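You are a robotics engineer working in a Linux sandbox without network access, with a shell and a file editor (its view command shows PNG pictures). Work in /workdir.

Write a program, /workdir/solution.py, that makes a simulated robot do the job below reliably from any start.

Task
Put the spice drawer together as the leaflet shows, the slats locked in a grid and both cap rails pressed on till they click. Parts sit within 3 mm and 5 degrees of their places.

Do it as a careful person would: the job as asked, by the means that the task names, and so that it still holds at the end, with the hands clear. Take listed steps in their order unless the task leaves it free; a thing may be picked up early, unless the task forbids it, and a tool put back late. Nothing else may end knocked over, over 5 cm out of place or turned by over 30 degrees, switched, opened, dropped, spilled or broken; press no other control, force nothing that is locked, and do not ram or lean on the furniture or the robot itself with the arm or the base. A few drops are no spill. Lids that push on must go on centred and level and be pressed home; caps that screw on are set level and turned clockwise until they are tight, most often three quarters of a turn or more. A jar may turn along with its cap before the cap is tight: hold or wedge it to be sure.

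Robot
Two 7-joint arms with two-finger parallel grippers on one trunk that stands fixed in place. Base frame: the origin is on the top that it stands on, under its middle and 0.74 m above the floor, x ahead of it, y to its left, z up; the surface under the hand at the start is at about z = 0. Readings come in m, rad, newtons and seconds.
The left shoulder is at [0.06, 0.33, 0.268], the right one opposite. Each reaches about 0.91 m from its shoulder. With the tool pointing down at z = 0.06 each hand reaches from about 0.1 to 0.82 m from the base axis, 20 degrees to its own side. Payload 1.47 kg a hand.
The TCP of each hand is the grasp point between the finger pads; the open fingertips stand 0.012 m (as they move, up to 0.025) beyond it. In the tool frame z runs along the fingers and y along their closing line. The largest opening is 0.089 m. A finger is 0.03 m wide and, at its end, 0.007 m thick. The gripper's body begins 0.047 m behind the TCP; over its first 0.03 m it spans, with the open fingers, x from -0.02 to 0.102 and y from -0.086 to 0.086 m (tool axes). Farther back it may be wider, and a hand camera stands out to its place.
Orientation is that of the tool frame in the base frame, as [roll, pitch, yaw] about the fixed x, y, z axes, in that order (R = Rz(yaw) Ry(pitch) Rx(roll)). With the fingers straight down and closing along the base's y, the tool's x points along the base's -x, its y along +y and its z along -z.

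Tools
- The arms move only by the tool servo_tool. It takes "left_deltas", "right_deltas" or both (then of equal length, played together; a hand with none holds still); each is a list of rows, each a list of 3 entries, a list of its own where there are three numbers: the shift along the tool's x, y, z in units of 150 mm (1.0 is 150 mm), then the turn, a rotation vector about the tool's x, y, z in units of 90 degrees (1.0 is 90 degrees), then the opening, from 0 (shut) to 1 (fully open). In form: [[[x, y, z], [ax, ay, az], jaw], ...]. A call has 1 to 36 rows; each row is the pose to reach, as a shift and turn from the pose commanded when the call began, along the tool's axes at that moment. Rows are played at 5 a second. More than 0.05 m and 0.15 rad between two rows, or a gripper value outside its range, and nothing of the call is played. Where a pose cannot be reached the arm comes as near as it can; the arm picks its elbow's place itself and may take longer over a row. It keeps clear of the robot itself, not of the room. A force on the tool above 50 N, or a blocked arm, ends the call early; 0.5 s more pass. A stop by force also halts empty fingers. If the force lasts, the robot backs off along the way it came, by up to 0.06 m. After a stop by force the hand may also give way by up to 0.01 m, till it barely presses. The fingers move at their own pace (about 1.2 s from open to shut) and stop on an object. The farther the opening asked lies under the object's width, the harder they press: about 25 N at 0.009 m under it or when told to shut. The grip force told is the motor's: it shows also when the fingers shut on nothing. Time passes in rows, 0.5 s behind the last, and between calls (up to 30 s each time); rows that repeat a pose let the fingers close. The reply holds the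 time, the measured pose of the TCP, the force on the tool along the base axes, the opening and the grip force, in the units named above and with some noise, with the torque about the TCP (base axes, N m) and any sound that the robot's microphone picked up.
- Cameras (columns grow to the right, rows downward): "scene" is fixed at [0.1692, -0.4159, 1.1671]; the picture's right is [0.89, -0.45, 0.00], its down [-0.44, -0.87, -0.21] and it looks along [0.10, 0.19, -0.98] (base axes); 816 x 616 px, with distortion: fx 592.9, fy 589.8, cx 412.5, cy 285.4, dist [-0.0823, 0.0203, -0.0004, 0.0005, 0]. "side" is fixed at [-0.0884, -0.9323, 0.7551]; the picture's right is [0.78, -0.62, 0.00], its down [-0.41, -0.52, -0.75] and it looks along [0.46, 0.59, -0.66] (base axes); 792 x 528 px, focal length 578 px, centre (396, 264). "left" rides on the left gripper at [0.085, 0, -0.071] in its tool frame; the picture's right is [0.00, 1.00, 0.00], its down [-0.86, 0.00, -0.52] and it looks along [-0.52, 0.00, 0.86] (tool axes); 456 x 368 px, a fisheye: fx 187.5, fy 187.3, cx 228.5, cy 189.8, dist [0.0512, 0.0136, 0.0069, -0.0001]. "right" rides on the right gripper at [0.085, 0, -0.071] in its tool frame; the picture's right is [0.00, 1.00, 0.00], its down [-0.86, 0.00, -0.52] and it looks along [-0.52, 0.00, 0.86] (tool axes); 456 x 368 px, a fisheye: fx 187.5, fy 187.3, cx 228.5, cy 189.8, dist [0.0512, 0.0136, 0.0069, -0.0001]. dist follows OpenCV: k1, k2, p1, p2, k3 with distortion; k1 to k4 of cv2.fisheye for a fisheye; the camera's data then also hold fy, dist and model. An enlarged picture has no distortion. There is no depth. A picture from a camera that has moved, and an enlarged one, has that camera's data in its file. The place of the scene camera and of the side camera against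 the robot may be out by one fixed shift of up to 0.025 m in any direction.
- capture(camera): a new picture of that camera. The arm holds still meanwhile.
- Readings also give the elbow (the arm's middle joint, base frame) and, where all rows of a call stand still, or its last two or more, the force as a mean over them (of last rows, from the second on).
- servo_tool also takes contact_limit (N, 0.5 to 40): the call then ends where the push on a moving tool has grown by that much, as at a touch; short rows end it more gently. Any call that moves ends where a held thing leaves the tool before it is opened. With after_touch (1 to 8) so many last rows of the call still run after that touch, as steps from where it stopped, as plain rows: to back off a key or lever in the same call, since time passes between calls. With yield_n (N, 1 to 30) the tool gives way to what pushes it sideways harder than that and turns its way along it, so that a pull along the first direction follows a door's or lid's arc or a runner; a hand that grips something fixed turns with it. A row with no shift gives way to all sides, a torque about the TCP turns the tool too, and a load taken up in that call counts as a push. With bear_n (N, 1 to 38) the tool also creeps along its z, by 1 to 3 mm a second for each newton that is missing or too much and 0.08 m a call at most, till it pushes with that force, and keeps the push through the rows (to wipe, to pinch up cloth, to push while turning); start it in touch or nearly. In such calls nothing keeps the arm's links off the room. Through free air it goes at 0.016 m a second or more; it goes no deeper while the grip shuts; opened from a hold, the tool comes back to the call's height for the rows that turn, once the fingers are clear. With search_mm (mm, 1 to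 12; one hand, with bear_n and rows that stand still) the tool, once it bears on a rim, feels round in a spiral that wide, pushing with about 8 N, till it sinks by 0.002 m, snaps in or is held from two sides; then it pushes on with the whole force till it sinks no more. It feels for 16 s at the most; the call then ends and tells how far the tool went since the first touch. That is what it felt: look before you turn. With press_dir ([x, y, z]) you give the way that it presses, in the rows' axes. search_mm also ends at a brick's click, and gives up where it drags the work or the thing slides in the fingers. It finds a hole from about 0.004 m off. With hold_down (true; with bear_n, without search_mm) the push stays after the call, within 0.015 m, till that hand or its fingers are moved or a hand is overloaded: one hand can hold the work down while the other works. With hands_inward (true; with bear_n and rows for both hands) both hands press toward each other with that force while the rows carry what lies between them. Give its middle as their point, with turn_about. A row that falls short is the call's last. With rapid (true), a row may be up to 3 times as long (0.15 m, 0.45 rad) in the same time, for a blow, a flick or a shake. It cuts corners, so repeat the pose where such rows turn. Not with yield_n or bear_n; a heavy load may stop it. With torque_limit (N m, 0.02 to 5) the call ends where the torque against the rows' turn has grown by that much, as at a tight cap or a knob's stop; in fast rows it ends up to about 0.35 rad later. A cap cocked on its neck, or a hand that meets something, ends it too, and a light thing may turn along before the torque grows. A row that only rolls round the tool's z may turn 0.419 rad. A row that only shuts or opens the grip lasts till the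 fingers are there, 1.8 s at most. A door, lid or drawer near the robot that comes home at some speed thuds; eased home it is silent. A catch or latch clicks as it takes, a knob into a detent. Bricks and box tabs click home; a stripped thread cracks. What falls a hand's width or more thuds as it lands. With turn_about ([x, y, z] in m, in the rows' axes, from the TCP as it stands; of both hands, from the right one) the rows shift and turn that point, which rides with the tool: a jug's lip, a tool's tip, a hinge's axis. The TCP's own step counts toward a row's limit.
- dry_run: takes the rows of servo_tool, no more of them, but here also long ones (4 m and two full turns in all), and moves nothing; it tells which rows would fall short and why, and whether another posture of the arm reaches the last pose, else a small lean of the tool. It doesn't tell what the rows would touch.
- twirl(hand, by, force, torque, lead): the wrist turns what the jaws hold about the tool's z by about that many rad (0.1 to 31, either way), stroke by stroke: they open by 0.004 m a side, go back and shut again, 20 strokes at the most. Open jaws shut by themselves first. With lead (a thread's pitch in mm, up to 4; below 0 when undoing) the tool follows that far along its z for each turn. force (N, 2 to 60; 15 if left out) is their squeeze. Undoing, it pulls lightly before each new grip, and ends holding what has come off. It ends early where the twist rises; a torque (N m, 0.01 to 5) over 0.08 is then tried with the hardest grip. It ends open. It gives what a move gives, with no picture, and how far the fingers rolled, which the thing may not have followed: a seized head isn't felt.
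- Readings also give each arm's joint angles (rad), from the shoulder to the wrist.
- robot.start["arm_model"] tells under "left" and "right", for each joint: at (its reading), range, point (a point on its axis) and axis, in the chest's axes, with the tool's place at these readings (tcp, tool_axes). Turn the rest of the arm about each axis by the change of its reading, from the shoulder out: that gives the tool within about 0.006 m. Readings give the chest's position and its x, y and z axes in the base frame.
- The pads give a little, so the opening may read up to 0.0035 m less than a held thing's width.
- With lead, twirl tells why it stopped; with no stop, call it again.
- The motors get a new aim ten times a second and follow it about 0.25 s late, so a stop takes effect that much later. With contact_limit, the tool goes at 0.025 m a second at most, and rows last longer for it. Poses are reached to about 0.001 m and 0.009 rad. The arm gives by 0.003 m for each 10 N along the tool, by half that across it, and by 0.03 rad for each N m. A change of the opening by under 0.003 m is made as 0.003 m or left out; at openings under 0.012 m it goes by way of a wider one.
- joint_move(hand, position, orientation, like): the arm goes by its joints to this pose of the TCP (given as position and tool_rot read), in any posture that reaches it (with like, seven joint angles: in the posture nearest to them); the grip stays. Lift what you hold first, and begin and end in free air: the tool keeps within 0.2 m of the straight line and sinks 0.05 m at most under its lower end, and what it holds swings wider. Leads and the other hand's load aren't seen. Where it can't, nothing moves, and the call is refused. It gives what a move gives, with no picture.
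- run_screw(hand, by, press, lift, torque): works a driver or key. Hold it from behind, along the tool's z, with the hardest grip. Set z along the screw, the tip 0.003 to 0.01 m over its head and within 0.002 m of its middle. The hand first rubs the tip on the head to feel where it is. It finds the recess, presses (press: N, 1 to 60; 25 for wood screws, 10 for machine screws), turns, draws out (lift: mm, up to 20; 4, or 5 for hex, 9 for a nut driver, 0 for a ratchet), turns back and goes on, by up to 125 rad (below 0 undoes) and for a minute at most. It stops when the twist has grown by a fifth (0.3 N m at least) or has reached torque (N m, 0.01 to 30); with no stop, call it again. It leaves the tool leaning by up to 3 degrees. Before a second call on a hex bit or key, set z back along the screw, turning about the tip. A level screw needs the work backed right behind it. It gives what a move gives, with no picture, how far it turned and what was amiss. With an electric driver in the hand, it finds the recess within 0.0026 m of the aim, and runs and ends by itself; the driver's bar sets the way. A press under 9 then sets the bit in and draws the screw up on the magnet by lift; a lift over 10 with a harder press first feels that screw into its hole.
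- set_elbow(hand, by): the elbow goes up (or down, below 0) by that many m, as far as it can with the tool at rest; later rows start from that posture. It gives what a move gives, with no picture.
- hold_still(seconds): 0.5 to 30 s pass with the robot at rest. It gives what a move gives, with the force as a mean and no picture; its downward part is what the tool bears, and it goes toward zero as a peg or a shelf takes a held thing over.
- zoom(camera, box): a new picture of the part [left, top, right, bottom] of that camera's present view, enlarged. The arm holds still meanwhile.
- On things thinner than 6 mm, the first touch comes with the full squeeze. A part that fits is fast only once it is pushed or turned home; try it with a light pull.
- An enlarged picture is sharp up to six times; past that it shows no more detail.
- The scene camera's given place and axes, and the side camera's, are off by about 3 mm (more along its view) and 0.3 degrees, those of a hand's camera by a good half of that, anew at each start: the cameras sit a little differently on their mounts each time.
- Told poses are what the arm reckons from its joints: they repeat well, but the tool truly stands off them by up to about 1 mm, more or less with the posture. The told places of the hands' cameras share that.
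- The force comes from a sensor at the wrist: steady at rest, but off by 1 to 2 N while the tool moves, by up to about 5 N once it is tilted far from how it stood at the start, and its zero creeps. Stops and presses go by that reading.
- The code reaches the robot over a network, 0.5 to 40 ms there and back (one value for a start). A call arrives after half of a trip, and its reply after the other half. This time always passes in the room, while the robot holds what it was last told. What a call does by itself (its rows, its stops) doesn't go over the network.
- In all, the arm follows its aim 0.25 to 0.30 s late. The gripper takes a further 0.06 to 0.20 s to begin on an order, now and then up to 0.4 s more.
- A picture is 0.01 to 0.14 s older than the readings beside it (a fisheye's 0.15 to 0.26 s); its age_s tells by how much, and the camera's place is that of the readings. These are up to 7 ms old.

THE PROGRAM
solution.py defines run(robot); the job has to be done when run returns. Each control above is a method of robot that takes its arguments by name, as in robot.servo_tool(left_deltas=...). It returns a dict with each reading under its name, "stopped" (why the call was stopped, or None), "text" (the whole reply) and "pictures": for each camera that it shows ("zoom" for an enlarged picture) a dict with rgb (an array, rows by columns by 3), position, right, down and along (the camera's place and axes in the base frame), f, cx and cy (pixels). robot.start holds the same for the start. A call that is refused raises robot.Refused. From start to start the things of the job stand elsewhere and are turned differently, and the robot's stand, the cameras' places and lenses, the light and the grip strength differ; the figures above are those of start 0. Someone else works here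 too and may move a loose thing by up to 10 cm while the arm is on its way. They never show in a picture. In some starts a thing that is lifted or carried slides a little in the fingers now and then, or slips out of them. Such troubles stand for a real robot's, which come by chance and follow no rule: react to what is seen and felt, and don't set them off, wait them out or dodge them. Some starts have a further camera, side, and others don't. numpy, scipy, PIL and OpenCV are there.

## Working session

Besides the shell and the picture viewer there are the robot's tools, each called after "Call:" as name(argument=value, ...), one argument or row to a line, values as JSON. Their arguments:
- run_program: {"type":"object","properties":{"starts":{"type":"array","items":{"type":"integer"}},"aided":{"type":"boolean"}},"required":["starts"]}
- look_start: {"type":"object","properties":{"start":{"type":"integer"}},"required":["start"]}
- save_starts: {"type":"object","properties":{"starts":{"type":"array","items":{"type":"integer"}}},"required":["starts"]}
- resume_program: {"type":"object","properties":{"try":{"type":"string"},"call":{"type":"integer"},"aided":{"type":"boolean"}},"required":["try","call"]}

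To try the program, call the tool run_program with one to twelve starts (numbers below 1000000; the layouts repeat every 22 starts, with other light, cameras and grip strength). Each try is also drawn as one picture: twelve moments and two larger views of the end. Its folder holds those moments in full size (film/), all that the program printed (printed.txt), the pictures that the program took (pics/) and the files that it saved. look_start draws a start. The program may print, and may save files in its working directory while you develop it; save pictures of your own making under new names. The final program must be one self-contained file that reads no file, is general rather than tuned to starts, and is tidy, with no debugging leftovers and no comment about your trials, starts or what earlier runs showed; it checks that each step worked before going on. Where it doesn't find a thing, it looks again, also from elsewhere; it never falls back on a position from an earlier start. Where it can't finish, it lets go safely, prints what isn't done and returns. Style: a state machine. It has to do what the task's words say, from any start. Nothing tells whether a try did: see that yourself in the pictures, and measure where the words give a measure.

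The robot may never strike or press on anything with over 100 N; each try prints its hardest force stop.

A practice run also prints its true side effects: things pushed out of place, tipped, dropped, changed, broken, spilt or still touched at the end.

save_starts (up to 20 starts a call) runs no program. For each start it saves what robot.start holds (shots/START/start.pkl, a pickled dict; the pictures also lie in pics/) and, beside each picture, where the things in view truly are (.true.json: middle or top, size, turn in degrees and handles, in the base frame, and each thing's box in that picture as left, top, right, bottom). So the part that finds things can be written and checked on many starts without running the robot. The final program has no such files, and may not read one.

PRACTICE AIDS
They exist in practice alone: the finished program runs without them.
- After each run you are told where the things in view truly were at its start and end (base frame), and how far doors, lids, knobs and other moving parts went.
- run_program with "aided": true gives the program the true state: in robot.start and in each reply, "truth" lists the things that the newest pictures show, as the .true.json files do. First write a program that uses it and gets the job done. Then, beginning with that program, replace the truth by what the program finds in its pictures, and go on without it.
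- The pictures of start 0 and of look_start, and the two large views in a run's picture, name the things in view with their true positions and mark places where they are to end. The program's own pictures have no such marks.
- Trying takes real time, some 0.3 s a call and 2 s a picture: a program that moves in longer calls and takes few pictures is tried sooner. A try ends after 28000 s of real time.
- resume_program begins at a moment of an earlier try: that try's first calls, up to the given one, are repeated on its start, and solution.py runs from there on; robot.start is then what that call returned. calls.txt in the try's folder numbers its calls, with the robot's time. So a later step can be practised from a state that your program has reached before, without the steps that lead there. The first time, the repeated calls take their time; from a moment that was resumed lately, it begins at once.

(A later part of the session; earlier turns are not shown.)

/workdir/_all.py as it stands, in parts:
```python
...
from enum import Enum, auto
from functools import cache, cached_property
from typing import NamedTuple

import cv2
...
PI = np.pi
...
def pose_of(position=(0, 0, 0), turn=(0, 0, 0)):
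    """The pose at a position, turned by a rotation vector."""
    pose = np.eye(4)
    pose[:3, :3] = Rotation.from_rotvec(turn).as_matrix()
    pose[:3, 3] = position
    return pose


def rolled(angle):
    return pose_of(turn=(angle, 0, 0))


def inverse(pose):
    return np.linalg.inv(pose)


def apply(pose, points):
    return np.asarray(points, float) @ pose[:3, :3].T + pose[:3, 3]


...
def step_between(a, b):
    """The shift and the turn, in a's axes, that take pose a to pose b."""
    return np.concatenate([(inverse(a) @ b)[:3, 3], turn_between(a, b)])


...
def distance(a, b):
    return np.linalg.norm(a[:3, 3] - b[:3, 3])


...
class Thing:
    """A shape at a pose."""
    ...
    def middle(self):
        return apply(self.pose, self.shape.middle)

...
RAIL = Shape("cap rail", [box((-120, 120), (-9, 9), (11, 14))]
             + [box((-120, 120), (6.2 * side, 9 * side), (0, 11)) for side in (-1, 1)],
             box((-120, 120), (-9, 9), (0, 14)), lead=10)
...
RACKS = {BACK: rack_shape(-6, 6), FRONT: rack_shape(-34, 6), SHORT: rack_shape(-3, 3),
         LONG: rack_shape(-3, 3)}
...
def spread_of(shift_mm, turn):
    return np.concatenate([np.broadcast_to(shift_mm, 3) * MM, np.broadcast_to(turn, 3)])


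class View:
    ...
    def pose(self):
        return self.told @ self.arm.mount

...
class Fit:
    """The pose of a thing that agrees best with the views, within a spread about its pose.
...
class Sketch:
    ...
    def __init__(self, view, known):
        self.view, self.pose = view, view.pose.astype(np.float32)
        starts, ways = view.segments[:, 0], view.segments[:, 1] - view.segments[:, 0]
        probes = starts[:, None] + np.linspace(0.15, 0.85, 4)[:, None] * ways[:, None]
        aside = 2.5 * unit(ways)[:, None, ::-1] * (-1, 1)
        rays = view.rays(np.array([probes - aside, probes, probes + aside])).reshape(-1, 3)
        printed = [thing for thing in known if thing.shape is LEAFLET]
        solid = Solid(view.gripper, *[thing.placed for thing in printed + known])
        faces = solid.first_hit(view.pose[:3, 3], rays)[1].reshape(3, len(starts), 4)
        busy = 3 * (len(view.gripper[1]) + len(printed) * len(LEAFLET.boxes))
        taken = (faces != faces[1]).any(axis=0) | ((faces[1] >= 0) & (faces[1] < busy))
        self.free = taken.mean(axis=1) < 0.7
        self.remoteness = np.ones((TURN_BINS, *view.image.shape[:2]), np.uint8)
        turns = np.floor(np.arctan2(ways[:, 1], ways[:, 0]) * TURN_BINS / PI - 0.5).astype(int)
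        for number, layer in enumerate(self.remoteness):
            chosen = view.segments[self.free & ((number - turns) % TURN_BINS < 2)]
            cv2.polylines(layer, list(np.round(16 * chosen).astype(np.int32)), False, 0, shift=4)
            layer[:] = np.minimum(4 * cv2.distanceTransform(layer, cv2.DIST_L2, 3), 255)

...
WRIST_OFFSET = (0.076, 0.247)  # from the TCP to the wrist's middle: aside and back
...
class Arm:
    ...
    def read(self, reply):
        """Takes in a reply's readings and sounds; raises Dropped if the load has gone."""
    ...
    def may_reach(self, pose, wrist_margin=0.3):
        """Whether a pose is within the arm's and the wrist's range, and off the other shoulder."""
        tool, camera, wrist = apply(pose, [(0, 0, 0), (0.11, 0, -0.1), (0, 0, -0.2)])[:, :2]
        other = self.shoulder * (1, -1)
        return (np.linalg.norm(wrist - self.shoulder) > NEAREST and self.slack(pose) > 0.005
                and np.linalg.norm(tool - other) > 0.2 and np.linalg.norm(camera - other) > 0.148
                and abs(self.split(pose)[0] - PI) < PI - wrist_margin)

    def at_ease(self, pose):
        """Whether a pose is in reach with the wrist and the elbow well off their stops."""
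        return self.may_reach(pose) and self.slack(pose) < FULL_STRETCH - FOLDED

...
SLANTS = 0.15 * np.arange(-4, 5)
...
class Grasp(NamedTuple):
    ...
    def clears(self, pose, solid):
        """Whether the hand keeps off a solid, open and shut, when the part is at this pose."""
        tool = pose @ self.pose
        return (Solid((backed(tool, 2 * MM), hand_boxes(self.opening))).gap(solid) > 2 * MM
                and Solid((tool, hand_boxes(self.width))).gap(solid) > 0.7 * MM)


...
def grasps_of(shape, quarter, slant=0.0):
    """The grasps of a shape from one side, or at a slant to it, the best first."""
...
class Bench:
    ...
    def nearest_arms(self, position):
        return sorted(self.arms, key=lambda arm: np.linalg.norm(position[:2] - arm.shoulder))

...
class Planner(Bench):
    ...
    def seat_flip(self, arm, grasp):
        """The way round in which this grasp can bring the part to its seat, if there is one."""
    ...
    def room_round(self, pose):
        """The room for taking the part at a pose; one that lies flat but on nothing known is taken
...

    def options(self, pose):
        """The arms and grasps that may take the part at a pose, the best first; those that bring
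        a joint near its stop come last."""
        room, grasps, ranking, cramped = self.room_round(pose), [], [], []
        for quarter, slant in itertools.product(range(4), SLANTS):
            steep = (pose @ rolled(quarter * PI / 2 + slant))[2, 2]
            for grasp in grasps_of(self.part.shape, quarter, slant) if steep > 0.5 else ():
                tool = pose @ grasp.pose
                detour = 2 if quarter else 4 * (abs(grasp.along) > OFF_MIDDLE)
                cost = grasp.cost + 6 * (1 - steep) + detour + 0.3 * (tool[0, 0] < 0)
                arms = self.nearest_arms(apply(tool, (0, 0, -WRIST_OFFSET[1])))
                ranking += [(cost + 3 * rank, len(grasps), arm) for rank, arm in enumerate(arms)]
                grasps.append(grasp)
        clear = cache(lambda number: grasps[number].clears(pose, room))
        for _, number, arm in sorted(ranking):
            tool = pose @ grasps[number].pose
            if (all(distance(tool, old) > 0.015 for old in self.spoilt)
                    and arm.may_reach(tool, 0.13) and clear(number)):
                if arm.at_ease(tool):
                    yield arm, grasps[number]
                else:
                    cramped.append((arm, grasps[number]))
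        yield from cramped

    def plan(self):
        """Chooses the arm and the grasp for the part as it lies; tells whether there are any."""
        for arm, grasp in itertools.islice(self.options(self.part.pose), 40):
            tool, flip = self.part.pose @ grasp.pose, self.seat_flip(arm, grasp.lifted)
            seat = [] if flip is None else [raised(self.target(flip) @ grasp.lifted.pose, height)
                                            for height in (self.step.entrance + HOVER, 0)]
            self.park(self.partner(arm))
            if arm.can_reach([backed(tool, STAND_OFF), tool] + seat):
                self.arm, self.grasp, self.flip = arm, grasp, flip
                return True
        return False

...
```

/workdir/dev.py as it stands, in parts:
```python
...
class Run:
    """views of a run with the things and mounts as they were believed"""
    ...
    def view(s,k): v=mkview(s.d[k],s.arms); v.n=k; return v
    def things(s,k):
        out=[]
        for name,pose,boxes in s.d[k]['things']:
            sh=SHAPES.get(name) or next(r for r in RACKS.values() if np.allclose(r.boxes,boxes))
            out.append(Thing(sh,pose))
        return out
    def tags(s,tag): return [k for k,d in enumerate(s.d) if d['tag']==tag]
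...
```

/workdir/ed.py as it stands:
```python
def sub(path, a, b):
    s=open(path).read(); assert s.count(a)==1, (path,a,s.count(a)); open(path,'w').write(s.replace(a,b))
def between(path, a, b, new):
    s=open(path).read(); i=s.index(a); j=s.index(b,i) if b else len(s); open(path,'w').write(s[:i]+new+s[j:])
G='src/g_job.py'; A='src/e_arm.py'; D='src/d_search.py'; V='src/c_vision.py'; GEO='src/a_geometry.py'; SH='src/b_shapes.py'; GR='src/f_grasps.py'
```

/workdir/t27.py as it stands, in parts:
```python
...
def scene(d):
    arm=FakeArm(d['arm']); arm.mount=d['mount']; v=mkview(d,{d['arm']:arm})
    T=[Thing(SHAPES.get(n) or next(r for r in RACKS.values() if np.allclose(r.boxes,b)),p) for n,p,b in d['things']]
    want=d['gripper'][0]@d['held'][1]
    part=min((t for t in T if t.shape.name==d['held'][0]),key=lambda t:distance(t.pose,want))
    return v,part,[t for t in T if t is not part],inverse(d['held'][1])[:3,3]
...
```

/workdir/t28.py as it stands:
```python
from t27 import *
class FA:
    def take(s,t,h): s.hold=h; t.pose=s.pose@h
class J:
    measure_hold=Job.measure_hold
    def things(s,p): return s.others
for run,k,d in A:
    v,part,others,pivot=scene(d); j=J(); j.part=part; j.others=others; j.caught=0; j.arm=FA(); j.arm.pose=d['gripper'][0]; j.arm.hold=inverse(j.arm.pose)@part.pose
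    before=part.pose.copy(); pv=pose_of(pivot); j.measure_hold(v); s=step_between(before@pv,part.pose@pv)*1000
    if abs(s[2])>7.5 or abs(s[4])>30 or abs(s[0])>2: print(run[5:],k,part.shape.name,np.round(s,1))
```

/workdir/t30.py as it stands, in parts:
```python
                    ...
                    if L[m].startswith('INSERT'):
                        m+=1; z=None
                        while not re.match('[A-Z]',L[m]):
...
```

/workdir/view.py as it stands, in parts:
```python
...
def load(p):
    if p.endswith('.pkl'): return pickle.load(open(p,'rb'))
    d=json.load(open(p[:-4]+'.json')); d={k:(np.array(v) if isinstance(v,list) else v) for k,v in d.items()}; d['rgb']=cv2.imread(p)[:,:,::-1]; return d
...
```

```bash
cd /workdir; sed -i 's/m+=1; z=None/m+=1; z=ty=None/' t30.py; python t30.py; cat > t31.py <<'E'
from t27 import scene
from dev import *
Rl=pickle.load(open('rails.pkl','rb'))
res=[]
for run,k,d,d2,out in Rl:
    v,part,others,pivot=scene(d); v2=scene(d2)[0]; v2.arm=v.arm; pv=pose_of(pivot); fits={}
    others=[o for o in others]
    def F(vs,tip0,shift,tip): return Fit(Thing(part.shape,part.pose@pv@pose_of(turn=(0,tip0,0))@inverse(pv)),vs,others,spread_of(shift,(0.004,tip,0.004)),pivot=pivot)
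    for n,vs in (('1',[v]),('2',[v,v2])):
        fits[n+'0']=F(vs,0,(0.7,0.7,4),0.015); fits[n+'t']=F(vs,0,(1.5,1.5,4),0.08)
    res.append((run,k,out,{n:(f.support,f.end_support,f.seen,step_between(part.pose@pv,f.pose@pv)*1000) for n,f in fits.items()}))
pickle.dump(res,open('t31.pkl','wb'))
for run,k,out,f in res:
    if f['1t'][0]>f['10'][0]+0.04 or f['2t'][0]>f['20'][0]+0.04 or (out and out[0]!='PRESS'):
        print(run[5:],k,out and out[:2],' | '.join('%s %.2f %.2f x%.1f z%.1f p%.0f'%(n,*f[n][:2],*f[n][3][[0,2,4]]) for n in f))
E
python t31.py
```

```text
76
026_start29 58 ('ALIGN', None) 10 0.76 0.04 x0.0 z-2.7 p4 | 1t 0.82 0.88 x-2.4 z-0.8 p49 | 20 0.72 0.03 x0.1 z-2.2 p8 | 2t 0.79 0.90 x-2.9 z-1.2 p35
026_start29 60 ('PRESS', None) 10 0.71 0.06 x-0.1 z-1.2 p9 | 1t 0.84 0.21 x-0.3 z-5.3 p51 | 20 0.66 0.07 x-0.1 z-0.3 p17 | 2t 0.81 0.96 x-1.4 z-7.1 p38
026_start29 65 ('PRESS', None) 10 0.86 0.98 x-0.1 z-0.3 p-4 | 1t 0.84 0.96 x-1.2 z-5.7 p8 | 20 0.73 0.99 x-0.1 z-0.3 p-3 | 2t 0.80 0.69 x-1.3 z-7.3 p18
026_start33 92 ('PRESS', None) 10 0.74 0.89 x-0.5 z-0.4 p-1 | 1t 0.79 0.95 x0.5 z-0.3 p20 | 20 0.72 0.93 x-0.6 z0.6 p-7 | 2t 0.74 0.64 x1.0 z-1.9 p42
036_start22 82 ('PRESS', 81.3) 10 0.74 0.97 x0.3 z-0.1 p2 | 1t 0.80 0.95 x1.9 z-1.0 p30 | 20 0.73 0.98 x0.3 z0.2 p5 | 2t 0.74 0.98 x0.7 z0.6 p17
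036_start25 58 ('PRESS', 80.5) 10 0.80 0.02 x0.0 z-0.7 p2 | 1t 0.85 0.92 x-1.5 z0.6 p27 | 20 0.76 0.22 x-0.0 z-0.6 p-1 | 2t 0.81 0.57 x-1.0 z-6.4 p-6
036_start36 58 ('PRESS', 79.8) 10 0.88 0.02 x0.0 z-1.1 p1 | 1t 0.93 0.93 x-2.1 z-0.4 p22 | 20 0.82 0.02 x-0.0 z-1.0 p2 | 2t 0.87 0.95 x-2.5 z-0.7 p11
037_start13 128 ('PRESS', 79.6) 10 0.85 0.51 x-0.6 z-1.1 p-2 | 1t 0.89 0.71 x-1.0 z-1.7 p-15 | 20 0.88 0.68 x-0.7 z-1.4 p-5 | 2t 0.87 0.72 x-0.9 z-1.6 p-9
037_start3 236 ('ALIGN', 99.2) 10 0.71 0.81 x0.6 z-5.0 p-10 | 1t 0.71 0.89 x0.3 z-3.1 p-30 | 20 0.68 0.55 x-0.6 z-11.3 p5 | 2t 0.69 0.56 x-0.7 z-11.5 p4
037_start3 238 ('ALIGN', 87.1) 10 0.68 0.12 x-0.2 z-2.1 p11 | 1t 0.76 0.83 x0.4 z-0.7 p71 | 20 0.59 0.15 x-0.0 z-3.3 p16 | 2t 0.70 0.56 x0.4 z-2.1 p95
037_start3 240 ('ALIGN', 89.3) 10 0.77 0.95 x-0.4 z2.2 p12 | 1t 0.78 0.98 x0.1 z0.7 p31 | 20 0.72 0.57 x0.3 z-4.5 p7 | 2t 0.71 0.65 x0.6 z-0.3 p46
037_start3 242 ('ALIGN', 89.0) 10 0.72 0.31 x-0.0 z-0.2 p5 | 1t 0.76 0.96 x-0.8 z-1.2 p29 | 20 0.70 0.57 x0.7 z-6.9 p0 | 2t 0.72 0.78 x-2.8 z-6.9 p30
037_start3 244 ('ALIGN', 89.0) 10 0.72 0.91 x-0.7 z0.4 p14 | 1t 0.73 0.99 x-0.5 z-1.0 p28 | 20 0.68 0.21 x0.2 z-6.3 p6 | 2t 0.71 0.91 x-2.6 z-6.4 p28
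037_start3 246 ('PRESS', 81.3) 10 0.68 0.00 x0.0 z0.3 p1 | 1t 0.69 0.01 x-0.0 z0.1 p6 | 20 0.64 0.39 x-0.9 z-0.1 p21 | 2t 0.70 0.81 x-0.3 z-2.6 p52
039_start3 0 None 10 0.85 0.78 x0.8 z-1.1 p-7 | 1t 0.87 0.92 x1.0 z-0.7 p-8 | 20 0.67 0.78 x-0.2 z-4.1 p-14 | 2t 0.72 0.78 x2.6 z0.8 p25
042_start38 124 ('ALIGN', 107.6) 10 0.70 0.03 x-0.0 z-0.9 p-6 | 1t 0.76 0.97 x1.4 z0.1 p-39 | 20 0.67 0.27 x-0.0 z-1.0 p-4 | 2t 0.67 0.67 x2.0 z0.2 p-25
042_start40 71 ('PRESS', 80.6) 10 0.78 0.23 x-0.1 z-1.8 p7 | 1t 0.87 0.98 x-0.3 z-6.7 p10 | 20 0.80 0.63 x-0.3 z-7.8 p1 | 2t 0.73 0.94 x-1.0 z-0.7 p27
042_start42 63 ('PRESS', 80.9) 10 0.76 0.25 x-0.1 z-0.5 p-4 | 1t 0.82 0.98 x1.0 z-5.4 p-19 | 20 0.75 0.91 x1.0 z-6.5 p-10 | 2t 0.75 0.98 x1.1 z-5.7 p-13
046_start45 137 ('PRESS', 82.0) 10 0.85 0.04 x-0.1 z-0.0 p3 | 1t 0.91 0.95 x-1.7 z0.7 p21 | 20 0.81 0.03 x-0.0 z0.2 p3 | 2t 0.86 0.95 x-2.0 z0.5 p12
046_start45 162 ('PRESS', 79.5) 10 0.70 0.02 x-0.0 z-2.4 p2 | 1t 0.76 0.88 x-1.7 z-0.9 p28 | 20 0.68 0.08 x-0.4 z-2.6 p1 | 2t 0.72 0.84 x-2.3 z-2.3 p4
046_start47 146 ('ALIGN', 98.0) 10 0.61 0.96 x-0.4 z-2.1 p-3 | 1t 0.78 0.21 x1.0 z-3.6 p-163 | 20 0.62 0.97 x-0.4 z-1.7 p-3 | 2t 0.83 0.09 x-0.2 z-4.4 p-178
046_start47 148 ('ALIGN', 98.1) 10 0.64 0.93 x-0.5 z1.1 p-3 | 1t 0.77 0.95 x-1.8 z1.0 p-55 | 20 0.64 0.95 x-0.7 z1.7 p-7 | 2t 0.88 0.69 x-3.4 z-4.5 p-134
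046_start47 150 ('ALIGN', 98.1) 10 0.78 0.99 x-0.1 z1.7 p-4 | 1t 0.75 0.99 x-0.3 z-2.7 p-38 | 20 0.70 0.99 x-0.2 z1.1 p-10 | 2t 0.73 0.93 x-1.4 z1.3 p-69
046_start47 152 ('ALIGN', 105.5) 10 0.79 0.99 x0.0 z-0.2 p-1 | 1t 0.82 0.98 x-0.9 z0.0 p-48 | 20 0.74 0.99 x0.0 z-0.0 p-3 | 2t 0.76 0.98 x-1.1 z0.7 p-52
046_start47 154 ('ALIGN', 103.9) 10 0.79 0.97 x-0.3 z1.0 p-2 | 1t 0.78 0.99 x-0.7 z-1.2 p-31 | 20 0.74 0.97 x-0.5 z1.9 p-7 | 2t 0.74 0.99 x-0.9 z-1.0 p-39
046_start47 156 ('ALIGN', 90.8) 10 0.83 0.87 x0.3 z-1.2 p-3 | 1t 0.78 0.90 x1.3 z-2.0 p36 | 20 0.77 0.93 x0.8 z0.3 p-7 | 2t 0.83 0.84 x0.7 z-7.1 p-83
046_start47 158 ('ALIGN', 91.8) 10 0.84 0.99 x0.1 z-1.2 p4 | 1t 0.85 0.98 x0.4 z0.0 p24 | 20 0.78 0.98 x-0.1 z0.1 p3 | 2t 0.79 0.98 x0.1 z0.5 p16
046_start47 160 ('ALIGN', 98.2) 10 0.79 0.98 x0.1 z0.6 p5 | 1t 0.83 0.97 x0.4 z1.9 p27 | 20 0.78 0.98 x0.1 z0.3 p3 | 2t 0.79 0.98 x0.3 z1.2 p16
```

```bash
cd /workdir; python - <<'E'
import glob,re
for run in sorted(glob.glob('runs/03[6-9]*')+glob.glob('runs/04*')):
    L=open(run+'/log.txt').read().splitlines()
    i=[n for n,l in enumerate(L) if l.startswith('INSPECT')]
    if not i: continue
    fr=[l for l in L if 'fit frame' in l][-1]
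    f=lambda l:[float(x) for x in re.findall(r'-?\d+\.\d+',l)[:6]]
    r=[f(l) for l in L[i[0]:] if 'fit cap rail' in l][::2]
    print(run[5:],' '.join('%.1f'%(x[0]-f(fr)[0]) for x in r))
E
```

```text
036_start22 -0.4 -1.2
036_start25 0.1 0.1
036_start35 0.1 0.3
036_start36 -0.1 0.7
037_start13 1.9 3.6
037_start17 1.2 1.4
039_start3 -0.3 -0.9
042_start37 0.8 -0.7
042_start38 1.3 0.9
042_start39 -0.3 -0.3
042_start40 1.4 0.6
042_start41 0.5 0.1
042_start42 0.5 -0.1
042_start43 0.7 0.7
042_start44 0.4 0.5Traceback (most recent call last):
  File "<stdin>", line 3, in <module>
FileNotFoundError: [Errno 2] No such file or directory: 'runs/043_start37/log.txt'
```

```bash
cd /workdir; ls runs/037_start13 runs/037_start13/film | head -40; grep -n "cap rail\|^[A-Z]\|feel\|fit frame" runs/037_start13/log.txt | tail -62 | cut -c1-170
```

```text
runs/037_start13:
calls.txt
data.pkl
film
film.png
log.txt
pics
printed.txt
solution.py
states.pkl

runs/037_start13/film:
00_0s.png
01_40s.png
02_83s.png
03_178s.png
04_275s.png
05_385s.png
06_544s.png
07_750s.png
08_981s.png
09_1220s.png
10_1427s.png
11_1632s.png
736:    fit cap rail v142-148 (393.7 281.9 17.0 | 74.60 -0.51 -5.04) step [ 0.4  2.8  2.2 23.  -0.4 -4.8] sup 0.50 end 0.37 n 1464 ev 213
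737:    fit cap rail v142-148 (389.8 279.5 21.9 | 160.88 -0.56 -5.12) step [ -3.3  -0.4   0.  -42.   -4.3   1.8] sup 0.40 end 0.42 n 2617 ev 120
738:    fit cap rail v142-148 (392.1 268.2 20.1 | -105.46 -0.33 -5.00) step [-0.1 -2.1 -2.4 22.  -1.   7.6] sup 0.57 end 0.26 n 2161 ev 473
739:    fit cap rail v142-148 (383.9 268.3 5.7 | 99.68 0.06 -5.09) step [ -2.   -2.1   0.6 -60.2   3.4   4.2] sup 0.55 end 0.17 n 1984 ev 402
740:    fit cap rail v142-148 (392.7 267.4 5.5 | 98.86 -0.07 -5.06) step [  1.5  -0.1   0.2 -14.3   1.    2.3] sup 0.56 end 0.18 n 2039 ev 438
741:    fit cap rail v142-148 (391.5 259.8 14.0 | -170.45 -0.05 -5.18) step [-0.5 -0.8 -2.6 12.1 -0.   2.1] sup 0.39 end 0.22 n 2740 ev 115
742:    fit cap rail v142-148 (393.0 254.0 2.6 | -80.64 0.02 -5.17) step [1.5 0.7 0.4 8.8 2.1 1.4] sup 0.47 end 0.28 n 1518 ev 180
743:    fit cap rail v142-148 (392.4 259.8 -2.7 | 9.97 -0.13 -4.95) step [ 0.3 -2.   0.1 19.5 -0.7  1.9] sup 0.46 end 0.25 n 1347 ev 151
744:    fit cap rail v142-148 (387.9 268.0 5.8 | -99.73 0.34 174.92) step [ 0.6  2.3  0.4 54.3 -5.  -6.9] sup 0.55 end 0.14 n 1983 ev 404
745:    fit cap rail v142-148 (395.5 267.2 5.5 | -98.94 0.23 174.96) step [-0.3  0.2  0.2 13.8 -0.3 -2. ] sup 0.56 end 0.22 n 2039 ev 433
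746:    fit cap rail v142-148 (394.8 259.6 -2.7 | -10.08 0.24 175.06) step [  0.1   1.9   0.2 -19.9  -0.1   1.7] sup 0.46 end 0.26 n 1347 ev 150
747:    fit cap rail v142-148 (394.2 253.7 2.7 | 81.40 0.08 174.84) step [ 0.2 -0.6  0.2  5.9 -2.4  2.2] sup 0.48 end 0.31 n 1579 ev 211
748:    fit cap rail v142-148 (395.2 259.5 14.0 | 170.55 0.18 174.85) step [-0.4  0.8 -2.6 -9.   0.6  2.1] sup 0.39 end 0.19 n 2735 ev 107
749:    fit cap rail v142-148 (387.3 268.0 6.0 | -99.66 -1.20 174.93) step [ 0.7  5.5  0.3 61.7  1.5 34.8] sup 0.54 end 0.19 n 1979 ev 385
750:    fit cap rail v142-148 (337.5 272.3 5.8 | -98.37 -0.64 174.78) step [-1.9  1.   0.3 22.4  1.  10. ] sup 0.45 end 0.09 n 1999 ev 195
751:    fit cap rail v142-148 (385.9 260.5 -2.5 | -10.39 -0.83 175.02) step [  0.5   2.   -0.1 -12.8   6.1   2.7] sup 0.45 end 0.24 n 1347 ev 136
752:    fit cap rail v142-148 (385.3 254.5 2.8 | 81.35 -0.98 174.79) step [ 0.6 -1.   0.1 17.4 -1.8 -4.2] sup 0.48 end 0.26 n 1580 ev 210
753:    fit cap rail v142-148 (386.9 260.2 13.7 | 170.59 -1.09 174.91) step [-0.2  0.6 -1.9  4.2 -2.   0. ] sup 0.38 end 0.21 n 2796 ev 91
754:    fit cap rail v142-148 (389.0 260.0 14.3 | 168.97 0.31 174.79) step [-2.3  1.  -3.5 33.   6.5  8.1] sup 0.36 end 0.21 n 2626 ev 38
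755:    fit cap rail v142-148 (392.5 259.5 15.0 | 169.69 -0.23 174.81) step [ 1.  -0.1 -0.7 12.7  9.3  1.3] sup 0.37 end 0.20 n 2733 ev 63
756:    fit cap rail v142-148 (394.0 267.3 5.9 | -98.95 -0.11 174.95) step [-0.8  3.3  0.8 23.7 -2.7  1.7] sup 0.56 end 0.18 n 2039 ev 433
757:    fit cap rail v142-148 (392.8 259.8 -2.1 | -10.15 -0.09 175.02) step [-0.3  2.7 -2.9  2.8  1.6  4. ] sup 0.46 end 0.24 n 1347 ev 149
758:    fit cap rail v142-148 (393.3 253.9 3.3 | 81.21 -0.22 174.83) step [-1.3 -3.7 -0.6 26.5  0.3  0. ] sup 0.48 end 0.29 n 1579 ev 204
759:    fit cap rail v142-148 (393.9 266.3 11.6 | 98.89 5.09 -4.15) step [  2.6  -3.9   0.4 -70.8   2.6   9.4] sup 0.46 end 0.18 n 1979 ev 221
760:    fit cap rail v142-148 (366.5 268.3 8.4 | 90.57 4.34 -5.08) step [   0.9   -4.6    0.7 -143.8  -14.9   14.4] sup 0.39 end 0.10 n 1805 ev 81
761:    fit cap rail v142-148 (394.5 259.4 15.1 | -170.43 4.34 -4.88) step [ 0.9 -0.9  2.5 12.9 15.  10.3] sup 0.37 end 0.20 n 2675 ev 54
762:    fit cap rail v142-148 (393.0 252.7 8.8 | -82.23 5.06 -4.30) step [  0.3   0.9   0.1 -19.2   2.5  -0.9] sup 0.40 end 0.32 n 1579 ev 72
763:    fit cap rail v142-148 (392.5 258.7 3.2 | 9.53 5.01 -4.07) step [-0.1 -1.9 -0.2 11.1 -1.1  1.7] sup 0.39 end 0.27 n 1286 ev 52
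764:    fit cap rail v142-148 (388.4 260.0 15.3 | -170.75 0.55 -5.19) step [-0.7 -0.1 -1.2 71.  15.6 -2.1] sup 0.40 end 0.20 n 2681 ev 123
765:    fit cap rail v142-148 (391.9 259.6 15.0 | -170.00 0.20 -5.16) step [-0.8  0.   0.2 13.   5.8 -1.6] sup 0.39 end 0.22 n 2737 ev 114
766:    fit cap rail v142-148 (386.9 254.5 3.8 | -81.23 0.52 -5.21) step [-0.8  3.5 -0.4 -8.4  0.2 -0.6] sup 0.46 end 0.19 n 1518 ev 172
767:    fit cap rail v142-148 (388.3 260.1 -1.9 | 9.82 0.33 -5.00) step [ 0.  -2.7 -3.   9.9 -3.2  4. ] sup 0.46 end 0.21 n 1348 ev 143
768:    fit cap rail v142-148 (388.5 267.8 6.0 | 98.89 0.32 -5.09) step [-0.5 -3.4  0.8 -6.3  2.5  3.5] sup 0.55 end 0.14 n 1981 ev 399
769:    fit cap rail v142-148 (401.8 270.0 41.1 | -163.84 11.36 -3.00) step [ 4.5 -0.   2.  -6.7 -9.6  6.9] sup 0.31 end 0.13 n 2699 ev -116
770:    fit cap rail v142-148 (392.3 276.5 4.9 | 0.00 -0.58 -5.26) step [-0.7 -2.1 -3.3 -0.   3.3 -5.5] sup 0.61 end 0.47 n 1344 ev 345
772:LOCATE [the left cap rail] call 766 t=1527 cpu=220
773:    fit cap rail v149-149 (388.4 277.2 4.7 | 0.00 -0.57 -5.37) step [-4.   0.3 -0.2 -0.   0.1 -2. ] sup 0.90 end 0.51 n 128 ev 71
774:LOCATE [the left cap rail] call 769 t=1548 cpu=221
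775:    fit cap rail v150-150 (388.3 277.2 4.6 | 0.00 -0.56 -5.39) step [-0.1  0.  -0.1  0.   0.1 -0.3] sup 0.89 end 0.52 n 128 ev 70
776:PICK [the left cap rail] call 772 t=1550 cpu=221
778:ALIGN [the left cap rail] call 778 t=1560 cpu=221
779:    fit frame v151-152 (312.9 -180.6 -0.0 | -0.00 0.00 -0.34) step [-1.3 -0.5 -0.  -0.   0.   2.2] sup 0.56 end 0.44 n 245 ev 51
780:    fit cap rail v151-151 (314.9 -70.0 115.8 | 0.19 -0.11 -0.60) step [ 0.6 -0.6 -3.7 -0.2  0.8  0.6] sup 0.72 end 0.90 n 74 ev 27
781:INSERT [the left cap rail] call 781 t=1565 cpu=221
782:      feel False (313.5 -43.1 112.1 | 0.19 -0.06 -0.08) [-0.5   0.2  -1.4  -0.03 -0.09  0.03]
783:      feel False (314.1 -42.7 105.6 | 0.19 -0.06 -0.08) [-0.2   0.5  -1.4  -0.07 -0.05  0.03]
784:      feel False (313.3 -42.7 98.4 | 0.19 -0.11 -0.60) [-0.3   0.2  -1.6  -0.03 -0.06  0.02]
785:      feel False (314.2 -42.6 91.3 | 0.19 -0.11 -0.60) [-0.2   0.3  -1.   -0.04 -0.06  0.02]
786:      feel False (314.2 -43.2 84.5 | -0.10 0.00 -0.25) [-0.3  -2.   -1.   -0.14 -0.03  0.11]
787:      feel True (314.5 -43.1 81.5 | 0.08 -0.11 -0.37) [-0.2   0.1   0.2  -0.06 -0.04  0.08]
788:PRESS [the left cap rail] call 792 t=1580 cpu=221
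789:      feel True (314.1 -42.7 118.3 | -179.91 -0.11 -0.40) [-0.9   0.8   0.6  -0.08 -0.1   0.03]
791:VERIFY [the left cap rail] call 802 t=1594 cpu=221
792:    fit cap rail v153-154 (315.6 -43.0 79.3 | -1.30 -0.11 -0.32) step [  1.9  -0.2   0.3 -22.7  -1.9   0.2] sup 0.69 end 0.38 n 388 ev 133
793:    fit cap rail v153-154 (315.3 -43.0 79.0 | -0.04 0.08 -0.41) step [ 1.6 -0.4 -0.  -0.7  1.3 -1.3] sup 0.65 end 0.37 n 388 ev 118
794:CHOOSE [] call 807 t=1602 cpu=221
795:INSPECT [] call 807 t=1602 cpu=221
817:    fit cap rail v155-158 (314.8 -319.0 78.7 | -1.00 0.08 -0.32) step [  2.4  -0.1   0.1 -18.4   1.3  -1.9] sup 0.79 end 0.57 n 770 ev 340
818:    fit cap rail v155-158 (314.3 -318.8 78.8 | -0.16 0.00 -0.30) step [ 2.2 -0.1 -0.2 -2.8  0.1  0.6] sup 0.76 end 0.46 n 770 ev 315
820:    fit cap rail v155-158 (316.5 -42.8 78.3 | -0.91 -0.04 -0.39) step [  1.1   0.4  -0.6 -15.1  -2.    0.4] sup 0.61 end 0.72 n 770 ev 198
821:    fit cap rail v155-158 (316.0 -43.1 78.8 | 0.10 -0.03 -0.41) step [ 2.2 -0.4 -0.2  1.8 -0.5 -1.3] sup 0.60 end 0.51 n 770 ev 196
823:FINISH [] call 815 t=1620 cpu=223
```

```bash
cd /workdir; python t28.py 2>&1 | tail -50
```

```text
024_start2 60 front [ 2.1  0.1 -3.5 -3.5 61.7 -0.1]
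026_start30 45 short slat [  0.1   0.4 -21.9   0.1  -7.7   0.3]
026_start33 37 front [ 0.5 -0.1 -2.8 -3.  64.3 -0.7]
026_start34 28 front [  0.2   0.3 -10.   -4.8  -3.4   1.2]
028_start1 65 front [  1.9   0.3  -2.5  -1.1 291.9  -1.6]
028_start1 67 front [ 3.5  0.4  2.5 -4.4 74.7 -0.9]
028_start1 69 front [  1.8   0.1  -0.6  -2.7 103.2  -0.5]
037_start17 46 front [ 1.5 -0.  -3.9 -2.9 95.9  0.9]
042_start37 23 back panel [ -0.2   0.8 -20.   -0.1  -2.4   1.2]
042_start37 52 long slat [  0.   -0.3 -14.2  -0.1  -1.1  -1. ]
042_start38 61 short slat [ -0.3  -0.5 -13.2  -0.    3.6   0.5]
042_start43 23 back panel [  0.    0.2 -17.   -0.   -7.5   1.5]
042_start43 25 back panel [ -0.1   0.3 -16.9  -0.   -7.3   1. ]
042_start43 27 back panel [  0.1   0.4 -16.6  -0.   -7.2   1.3]
042_start43 29 back panel [  1.7  -0.2   1.5  -0.1 115.6  -0.6]
042_start43 33 back panel [ -0.5  -0.4  -2.9  -0.1 110.5   1.7]
```

```bash
cd /workdir; python - <<'E'
import glob,re,os
from collections import Counter
C=Counter()
for run in sorted(glob.glob('runs/02[4-9]*')+glob.glob('runs/0[34]*')):
    if not os.path.exists(run+'/log.txt'): continue
    S=[re.match(r'([A-Z_]+) \[(.*?)\]',l).groups() for l in open(run+'/log.txt') if re.match(r'([A-Z_]+) \[(.*?)\]',l)]
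    c=Counter(); 
    for (a,s),(b,_) in zip(S,S[1:]):
        if a=='INSERT': c[s]+= b=='ALIGN'
    for s,n in c.items():
        C[n]+=1
        if n>=2: print(run,s,n)
print(C)
E
```

```text
runs/028_start1 the front 2
runs/037_start3 the left cap rail 5
runs/041_start20 the far long slat 8
runs/042_start43 the back panel 4
runs/046_start47 the left cap rail 8
Counter({0: 291, 1: 8, 8: 2, 2: 1, 5: 1, 4: 1})
```

```bash
cd /workdir; grep -n "" runs/041_start20/log.txt | grep -v "fit frame" | awk '/ALIGN \[the far long/{f=1} f' | grep -v "feel False" | head -60 | cut -c1-175
```

```text
39:ALIGN [the far long slat] call 671 t=1446 cpu=33
41:    fit long slat v12-12 (343.7 -179.6 118.3 | -0.09 0.07 90.40) step [ 0.   0.5 -1.5 -0.   0.   1.2] sup 0.81 end 0.02 n 58 ev 27
42:INSERT [the far long slat] call 675 t=1457 cpu=33
49:      feel True (348.3 -179.1 78.9 | 0.20 -0.33 90.17) [ 0.1  -0.2   0.3   0.04  0.11  0.02]
50:      feel True (348.7 -178.7 78.5 | 0.09 -0.33 90.17) [ 0.   -0.3   0.8   0.03  0.15  0.  ]
51:      feel True (348.7 -178.5 78.4 | 0.20 -0.33 90.17) [ 0.8   0.   -0.2   0.03  0.12  0.  ]
52:ALIGN [the far long slat] call 685 t=1470 cpu=33
54:    fit long slat v14-14 (342.2 -177.7 120.1 | 0.20 -0.36 90.24) step [ 0.8 -0.3 -0.6 -0.  -0.6  1.2] sup 0.81 end 0.38 n 59 ev 27
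55:INSERT [the far long slat] call 688 t=1472 cpu=33
62:      feel True (348.8 -178.0 78.8 | 0.38 -0.36 90.01) [-0.4   0.1   0.7   0.07  0.13  0.08]
63:      feel True (348.8 -177.5 78.5 | 0.49 -0.36 90.12) [-0.4  -0.1   0.8   0.06  0.16  0.1 ]
64:      feel True (348.8 -177.3 78.7 | 0.72 -0.48 90.12) [-0.5  -0.2   0.9   0.03  0.14  0.04]
65:ALIGN [the far long slat] call 698 t=1486 cpu=34
67:    fit long slat v16-16 (342.7 -177.6 120.7 | 0.72 -0.32 90.16) step [0.1 0.2 0.  0.  0.9 0.7] sup 0.87 end 0.39 n 58 ev 30
68:INSERT [the far long slat] call 701 t=1488 cpu=34
74:ALIGN [the far long slat] call 707 t=1496 cpu=34
76:    fit long slat v18-18 (342.2 -177.7 120.8 | 0.66 -0.25 90.15) step [-0.1  0.4 -0.   0.   1.1 -0.3] sup 0.85 end 0.40 n 58 ev 29
77:INSERT [the far long slat] call 710 t=1498 cpu=34
89:ALIGN [the far long slat] call 722 t=1514 cpu=34
91:    fit long slat v20-20 (342.8 -178.4 118.2 | 0.89 -0.74 90.35) step [-1.3 -0.2 -2.6 -0.  -2.4  1.6] sup 0.86 end 0.45 n 59 ev 30
92:INSERT [the far long slat] call 725 t=1517 cpu=34
102:      feel True (347.8 -181.0 53.4 | 0.78 -0.39 90.24) [ 0.3  -0.3   0.4  -0.07 -0.02  0.1 ]
103:      feel True (347.8 -181.1 52.9 | 0.78 -0.05 90.24) [-0.3   0.2   1.   -0.06  0.    0.01]
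104:      feel True (347.8 -181.1 52.2 | 0.78 0.07 90.24) [-0.3   0.2   0.7  -0.08  0.01  0.02]
105:ALIGN [the far long slat] call 738 t=1535 cpu=34
107:    fit long slat v22-22 (342.8 -177.2 120.3 | 0.78 -0.11 90.26) step [-0.1  0.  -1.1  0.  -1.   0.5] sup 0.88 end 0.45 n 60 ev 32
108:INSERT [the far long slat] call 741 t=1537 cpu=34
118:      feel True (348.0 -180.4 63.4 | 0.89 -0.57 90.26) [ 0.   -0.7  -0.2   0.02  0.02  0.03]
124:ALIGN [the far long slat] call 757 t=1558 cpu=34
126:    fit long slat v24-24 (343.2 -177.8 119.6 | 0.89 -0.68 90.27) step [-0.2 -0.1 -1.  -0.  -2.   0.1] sup 0.87 end 0.46 n 61 ev 32
127:INSERT [the far long slat] call 760 t=1561 cpu=34
135:      feel True (349.7 -178.5 76.2 | 0.49 -0.11 89.70) [-0.2  -0.7   0.9  -0.03  0.05 -0.09]
136:      feel True (350.1 -178.2 76.1 | 0.55 -0.11 89.58) [ 0.1  -0.3   0.4   0.03  0.02 -0.07]
137:      feel True (350.6 -178.2 75.7 | 0.60 -0.22 89.41) [-0.3  -0.7   1.4  -0.02  0.07 -0.05]
138:ALIGN [the far long slat] call 771 t=1576 cpu=35
140:    fit long slat v26-26 (346.8 -177.3 120.8 | 0.61 -0.11 89.86) step [-0.2  0.1  0.4  0.  -0.1 -0.2] sup 0.87 end 0.44 n 60 ev 31
141:INSERT [the far long slat] call 774 t=1578 cpu=35
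149:      feel True (351.6 -177.3 75.2 | 0.49 -0.40 90.49) [ 0.3  -0.1   0.2  -0.01  0.04 -0.01]
150:      feel True (352.8 -176.6 74.6 | 0.20 -0.57 90.66) [ 1.   -0.3   0.1  -0.01 -0.01  0.03]
151:      feel True (355.9 -175.7 73.6 | -0.27 -1.02 91.18) [ 0.3  -0.4   1.4  -0.02  0.04  0.03]
152:ALIGN [the far long slat] call 785 t=1593 cpu=35
153:    short right 9 (351.9 -211.2 178.4 | -179.68 0.69 -89.21) of (342.4 -213.7 178.8 | 180.00 -0.39 -90.15) q [-0.03, -0.524, 0.391, 2.644, 0.241, 0.993, 1.738] 
154:    ** Blocked ['(280.1 560.0 330.2 | 179.68 0.06 -0.11)', '(351.9 -211.2 178.4 | -179.68 0.69 -89.21)']
155:RECOVER [the far long slat] call 786 t=1596 cpu=35
156:SURVEY [the far long slat] call 788 t=1598 cpu=35
157:CALIBRATE [the far long slat] call 821 t=1663 cpu=36
158:    mounts ['(0.3 0.1 1.3 | -0.05 0.06 0.09)', '(-2.0 1.3 -2.6 | -0.02 -0.06 -0.05)'] (315.3 -179.8 0.0 | 0.00 0.00 0.08)
159:IDENTIFY [the far long slat] call 840 t=1712 cpu=37
160:    fit long slat v28-41 (527.2 189.0 5.0 | -2.52 0.01 124.40) step [ -1.5   1.8   1.9 -44.    0.    4.6] sup 0.34 end 0.22 n 1834 ev -11
161:    fit long slat v28-41 (527.5 189.0 4.7 | -3.00 -0.02 124.42) step [-1.6  0.  -0.2 -8.4 -0.5  0.2] sup 0.35 end 0.21 n 1831 ev -9
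162:    fit long slat v28-41 (527.2 188.9 5.2 | -2.43 0.02 124.40) step [ -0.9   1.3  -0.8 -42.4   0.2   5.6] sup 0.34 end 0.22 n 1835 ev -13
163:    fit long slat v28-41 (527.4 189.0 4.8 | -2.98 -0.01 124.41) step [-1.6 -0.  -0.4 -9.6 -0.5  0.2] sup 0.35 end 0.21 n 1831 ev -9
164:    fit long slat v28-41 (527.4 188.7 5.0 | -2.51 -0.04 124.42) step [  2.1   1.8   2.  -43.8  -0.8   4.9] sup 0.34 end 0.22 n 1836 ev -12
165:    fit long slat v28-41 (527.5 189.0 4.7 | -3.00 -0.04 124.42) step [-1.3  0.  -0.3 -8.5  0.   0.1] sup 0.35 end 0.21 n 1831 ev -8
166:    fit long slat v28-41 (482.3 157.8 3.7 | 1.67 0.25 -55.58) step [ 5.  -1.1  0.6 29.1  4.4  0.5] sup 0.29 end 0.19 n 1929 ev -112
167:    fit long slat v28-41 (527.2 189.0 5.0 | -2.52 0.01 124.40) step [ -1.5   1.8   1.9 -44.    0.    4.6] sup 0.34 end 0.22 n 1834 ev -11
168:    fit long slat v28-41 (527.5 189.0 4.7 | -3.00 -0.02 124.42) step [-1.6  0.  -0.2 -8.4 -0.5  0.2] sup 0.35 end 0.21 n 1831 ev -9
169:    fit long slat v28-41 (527.2 188.9 5.2 | -2.43 0.02 124.40) step [ -0.9   1.3  -0.8 -42.4   0.2   5.6] sup 0.34 end 0.22 n 1835 ev -13
170:    fit long slat v28-41 (527.4 189.0 4.8 | -2.98 -0.01 124.41) step [-1.6 -0.  -0.4 -9.6 -0.5  0.2] sup 0.35 end 0.21 n 1831 ev -9
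171:    fit long slat v28-41 (527.4 188.7 5.0 | -2.51 -0.04 124.42) step [  2.1   1.8   2.  -43.8  -0.8   4.9] sup 0.34 end 0.22 n 1836 ev -12
```

```bash
cd /workdir; python - <<'E'
from ed import *
sub(D,"layer[:] = np.minimum(4 * cv2.distanceTransform(layer, cv2.DIST_L2, 3), 255)","layer[:] = 4 * np.minimum(cv2.distanceTransform(layer, cv2.DIST_L2, 3), 63)")
sub(GEO,"from functools import cache, cached_property\n","from functools import cache, cached_property\nfrom heapq import heappop, heappush\n")
between(G,"    def options(self, pose):","    def plan(self):",'''    def options(self, pose):
        """The arms and grasps that may take the part at a pose, the best first. Those from its top
        that miss its seat come later, those that bring a joint near its stop last."""
        room, grasps, ranking, rated = self.room_round(pose), [], [], []
        for quarter, slant in itertools.product(range(4), SLANTS):
            steep = (pose @ rolled(quarter * PI / 2 + slant))[2, 2]
            for grasp in grasps_of(self.part.shape, quarter, slant) if steep > 0.5 else ():
                tool = pose @ grasp.pose
                cost = grasp.cost + 6 * (1 - steep) + 2 * (quarter > 0) + 0.3 * (tool[0, 0] < 0)
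                arms = self.nearest_arms(apply(tool, (0, 0, -WRIST_OFFSET[1])))
                ranking += [(cost + 3 * rank, len(grasps), arm) for rank, arm in enumerate(arms)]
                grasps.append(grasp)
        clear = cache(lambda number: grasps[number].clears(pose, room))
        for order, (cost, number, arm) in enumerate(sorted(ranking)):
            while rated and rated[0][0] <= cost:
                yield heappop(rated)[2:]
            grasp, tool = grasps[number], pose @ grasps[number].pose
            if (all(distance(tool, old) > 0.015 for old in self.spoilt)
                    and arm.may_reach(tool, 0.13) and clear(number)):
                detour = not grasp.quarter and self.seat_flip(arm, grasp.lifted) is None
                heappush(rated, (cost + 4 * detour + 50 * (not arm.at_ease(tool)), order, arm, grasp))
        yield from (entry[2:] for entry in sorted(rated))

''')
E
cat > t32.py <<'E'
from dev import *
import re
for path in sorted(glob.glob('runs/0[234]*/data.pkl')):
    run=os.path.dirname(path)
    if int(run[5:8])<28: continue
    try: R=Run(run)
    except Exception as e: continue
    for k in R.tags('hand_over'):
        d=R.d[k]; v=R.view(k); T=R.things(k)
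        part=max((t for t in T if t.shape in (*RACKS,RAIL)),key=lambda t:t.middle[2])
        out=(run,k,d)
        yield_=globals().setdefault('OUT',[]); yield_.append(out)
pickle.dump(OUT,open('hands.pkl','wb')); print(len(OUT))
E
python t32.py; grep -n "" runs/046_start46/log.txt | grep -v "    fit .* v[0-9]*-[0-9]* .*zzz" | awk '/\[the front\]/{f=1} f' | grep -v "fit leaflet\|fit frame\|misfit" | awk '/SEARCH/{s=1;print;next} /^[0-9]*:[A-Z]/{s=0} !s' | cut -c1-200 | head -70
```

```text
99
128:CHOOSE [the front] call 170 t=386 cpu=75
129:LOCATE [the front] call 170 t=386 cpu=75
130:    fit front v44-44 (329.5 -475.3 4.5 | -0.00 0.02 0.13) step [-0.1  0.8  0.2 -0.3 -0.2 -0.1] sup 0.83 end 0.62 n 403 ev 194
131:PICK [the front] call 173 t=394 cpu=78
132:    grasp right q 0 along 0 open 40 w 16.1 (0.0 -26.0 98.4 | 180.00 0.00 -0.00)
133:ALIGN [the front] call 179 t=403 cpu=78
134:    FORCED DROP 7 22 (340.6 -444.8 119.4 | -0.03 0.02 -6.30)
135:    ** Dropped ['(280.2 560.4 329.6 | 179.91 0.00 -0.11)', '(343.3 -380.5 218.5 | -179.79 0.11 -25.73)']
136:SEARCH [the front] call 181 t=407 cpu=78
154:LOCATE [the front] call 201 t=440 cpu=91
155:DISLODGE [the front] call 201 t=440 cpu=95
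156:      feel False (492.2 -484.5 40.9 | 179.91 0.23 92.48) [-0.7   0.5   0.2  -0.05 -0.1   0.01]
157:      feel True (472.4 -485.7 41.9 | 179.51 0.11 92.53) [ 1.8   0.4   0.   -0.04 -0.12 -0.01]
158:SEARCH [the front] call 209 t=475 cpu=97
175:LOCATE [the front] call 229 t=506 cpu=110
176:    fit front v59-59 (302.4 -442.4 50.1 | 90.05 0.06 2.34) step [ 0.5  0.  -1.2  0.1 -1.3 -1.8] sup 0.69 end 0.72 n 278 ev 94
177:PICK [the front] call 232 t=528 cpu=112
178:    grasp right q 3 along -130 open 89 w 70.4 (-130.0 5.8 36.7 | 98.59 0.00 0.00)
179:HAND_OVER [the front] call 238 t=538 cpu=112
180:    ! right stopped in row 21 (right hand): the held thing left the tool; the commanded pose is now the measured one
181:    ** Dropped ['(280.1 560.4 329.9 | -179.98 0.00 -0.11)', '(309.2 -434.5 255.0 | 171.60 0.00 59.42)']
182:    grasp right q 3 along -130 open 89 w 17.7 (-130.0 5.8 36.7 | 98.59 0.00 0.00)
183:SEARCH [the front] call 240 t=546 cpu=115
201:LOCATE [the front] call 260 t=579 cpu=127
202:    fit front v67-67 (180.5 -467.0 34.6 | 72.68 -1.33 2.08) step [-0.1 -2.2 -1.  -9.7  3.   0.6] sup 0.67 end 0.71 n 507 ev 160
203:PICK [the front] call 263 t=598 cpu=128
204:    grasp right q 3 along 80 open 82 w 69.9 (80.0 9.4 35.0 | 90.00 0.00 0.00)
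205:HAND_OVER [the front] call 269 t=608 cpu=128
206:    ! right stopped in row 10 (right hand): the held thing left the tool; the commanded pose is now the measured one
207:    ** Dropped ['(280.2 560.4 329.9 | -179.98 0.00 -0.11)', '(262.1 -494.2 260.6 | 162.72 -1.49 2.12)']
208:    grasp right q 3 along 80 open 82 w 11.5 (80.0 9.4 35.0 | 90.00 0.00 0.00)
209:SEARCH [the front] call 271 t=613 cpu=130
227:LOCATE [the front] call 291 t=645 cpu=142
228:    fit front v75-75 (207.7 -491.7 40.0 | 77.52 -2.38 19.29) step [  1.6  -0.6  -2.2 -53.9   0.1   3.1] sup 0.50 end 0.42 n 455 ev 66
229:LOCATE [the front] call 295 t=667 cpu=143
230:    fit front v76-76 (206.4 -492.9 38.0 | 76.99 -2.37 19.33) step [-1.7 -1.5  0.4 -9.2  0.8  0.1] sup 0.63 end 0.69 n 455 ev 128
231:PICK [the front] call 298 t=670 cpu=143
232:    grasp right q 3 along 40 open 89 w 69.9 (40.0 4.4 35.0 | 90.00 0.00 0.00)
233:HAND_OVER [the front] call 304 t=680 cpu=143
234:    fit front v77-77 (336.4 -59.6 228.0 | 44.18 -0.67 179.48) step [ -0.4   2.6  -3.9 -16.2 -14.4  -4.2] sup 0.31 end 0.37 n 326 ev -14
235:    grasp right q 3 along 40 open 89 w 69.7 (40.0 4.4 35.0 | 90.00 0.00 0.00)
236:HAND_OVER [the front] call 316 t=707 cpu=145
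237:    fit front v78-78 (339.0 -58.7 229.6 | 45.87 -0.37 -179.97) step [-1.8  1.6 -0.   6.5  8.3  4. ] sup 0.29 end 0.33 n 323 ev -20
238:    grasp right q 3 along 40 open 89 w 69.7 (40.0 4.4 35.0 | 90.00 0.00 0.00)
239:RESTAGE [the front] call 330 t=736 cpu=148
240:    short right 56 (480.6 97.6 250.5 | 169.48 -0.06 -34.61) of (530.0 135.0 79.8 | 180.00 0.00 -90.00) q [1.204, 0.761, -0.747, 1.014, 0.419, 1.693, 1.19] 
241:    ** Blocked ['(280.2 559.8 329.9 | 179.79 -0.23 0.11)', '(480.6 97.6 250.5 | 169.48 -0.06 -34.61)']
242:RECOVER [the front] call 334 t=762 cpu=156
243:HAND_OVER [the front] call 336 t=765 cpu=156
244:    fit front v79-79 (339.4 -56.4 231.7 | 45.37 -0.54 179.73) step [-2.2  2.1  0.1  6.6 -6.   1.1] sup 0.29 end 0.23 n 333 ev -21
245:    grasp right q 3 along 40 open 89 w 69.7 (40.0 4.4 35.0 | 90.00 0.00 0.00)
246:HAND_OVER [the front] call 348 t=792 cpu=159
247:    fit front v80-80 (339.2 -58.8 230.2 | 46.01 -0.61 179.76) step [-1.9  2.2 -0.  11.   7.   5.8] sup 0.29 end 0.29 n 331 ev -20
248:    grasp right q 3 along 40 open 89 w 69.7 (40.0 4.4 35.0 | 90.00 0.00 0.00)
249:RESTAGE [the front] call 362 t=821 cpu=161
250:    short right 56 (481.6 96.8 251.1 | 169.37 0.11 -34.49) of (530.0 135.0 79.8 | 180.00 0.00 -90.00) q [0.737, 0.663, 0.119, 1.016, -0.096, 1.649, 1.438] 
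251:    ** Blocked ['(279.8 559.7 330.1 | 179.97 0.00 0.00)', '(481.6 96.8 251.1 | 169.37 0.11 -34.49)']
252:RECOVER [the front] call 366 t=846 cpu=168
253:HAND_OVER [the front] call 368 t=848 cpu=168
254:    fit front v81-81 (339.4 -54.9 232.3 | 45.15 -0.39 -179.60) step [-2.4  1.6  1.5  2.9  1.2  7.5] sup 0.28 end 0.26 n 335 ev -24
255:    grasp right q 3 along 40 open 89 w 69.7 (40.0 4.4 35.0 | 90.00 0.00 0.00)
256:HAND_OVER [the front] call 380 t=875 cpu=170
257:    fit front v82-82 (338.9 -58.4 229.7 | 45.63 -0.08 -179.97) step [-1.8  2.  -0.3  4.2 11.2  3.9] sup 0.25 end 0.27 n 320 ev -31
258:    grasp right q 3 along 40 open 89 w 69.7 (40.0 4.4 35.0 | 90.00 0.00 0.00)
259:RESTAGE [the front] call 394 t=904 cpu=173
260:    short right 56 (530.9 125.6 71.0 | 179.28 -0.52 -90.99) of (530.0 135.0 79.8 | 180.00 0.00 -90.00) q [0.81, 0.819, -0.063, 1.297, 0.054, 1.042, 2.328] 
261:    ** Blocked ['(279.8 560.3 329.5 | -179.91 -0.23 0.11)', '(530.9 125.6 71.0 | 179.28 -0.52 -90.99)']
262:RECOVER [the front] call 399 t=933 cpu=180
263:RESTAGE [the front] call 401 t=935 cpu=180
264:LOCATE [the front] call 406 t=943 cpu=180
```

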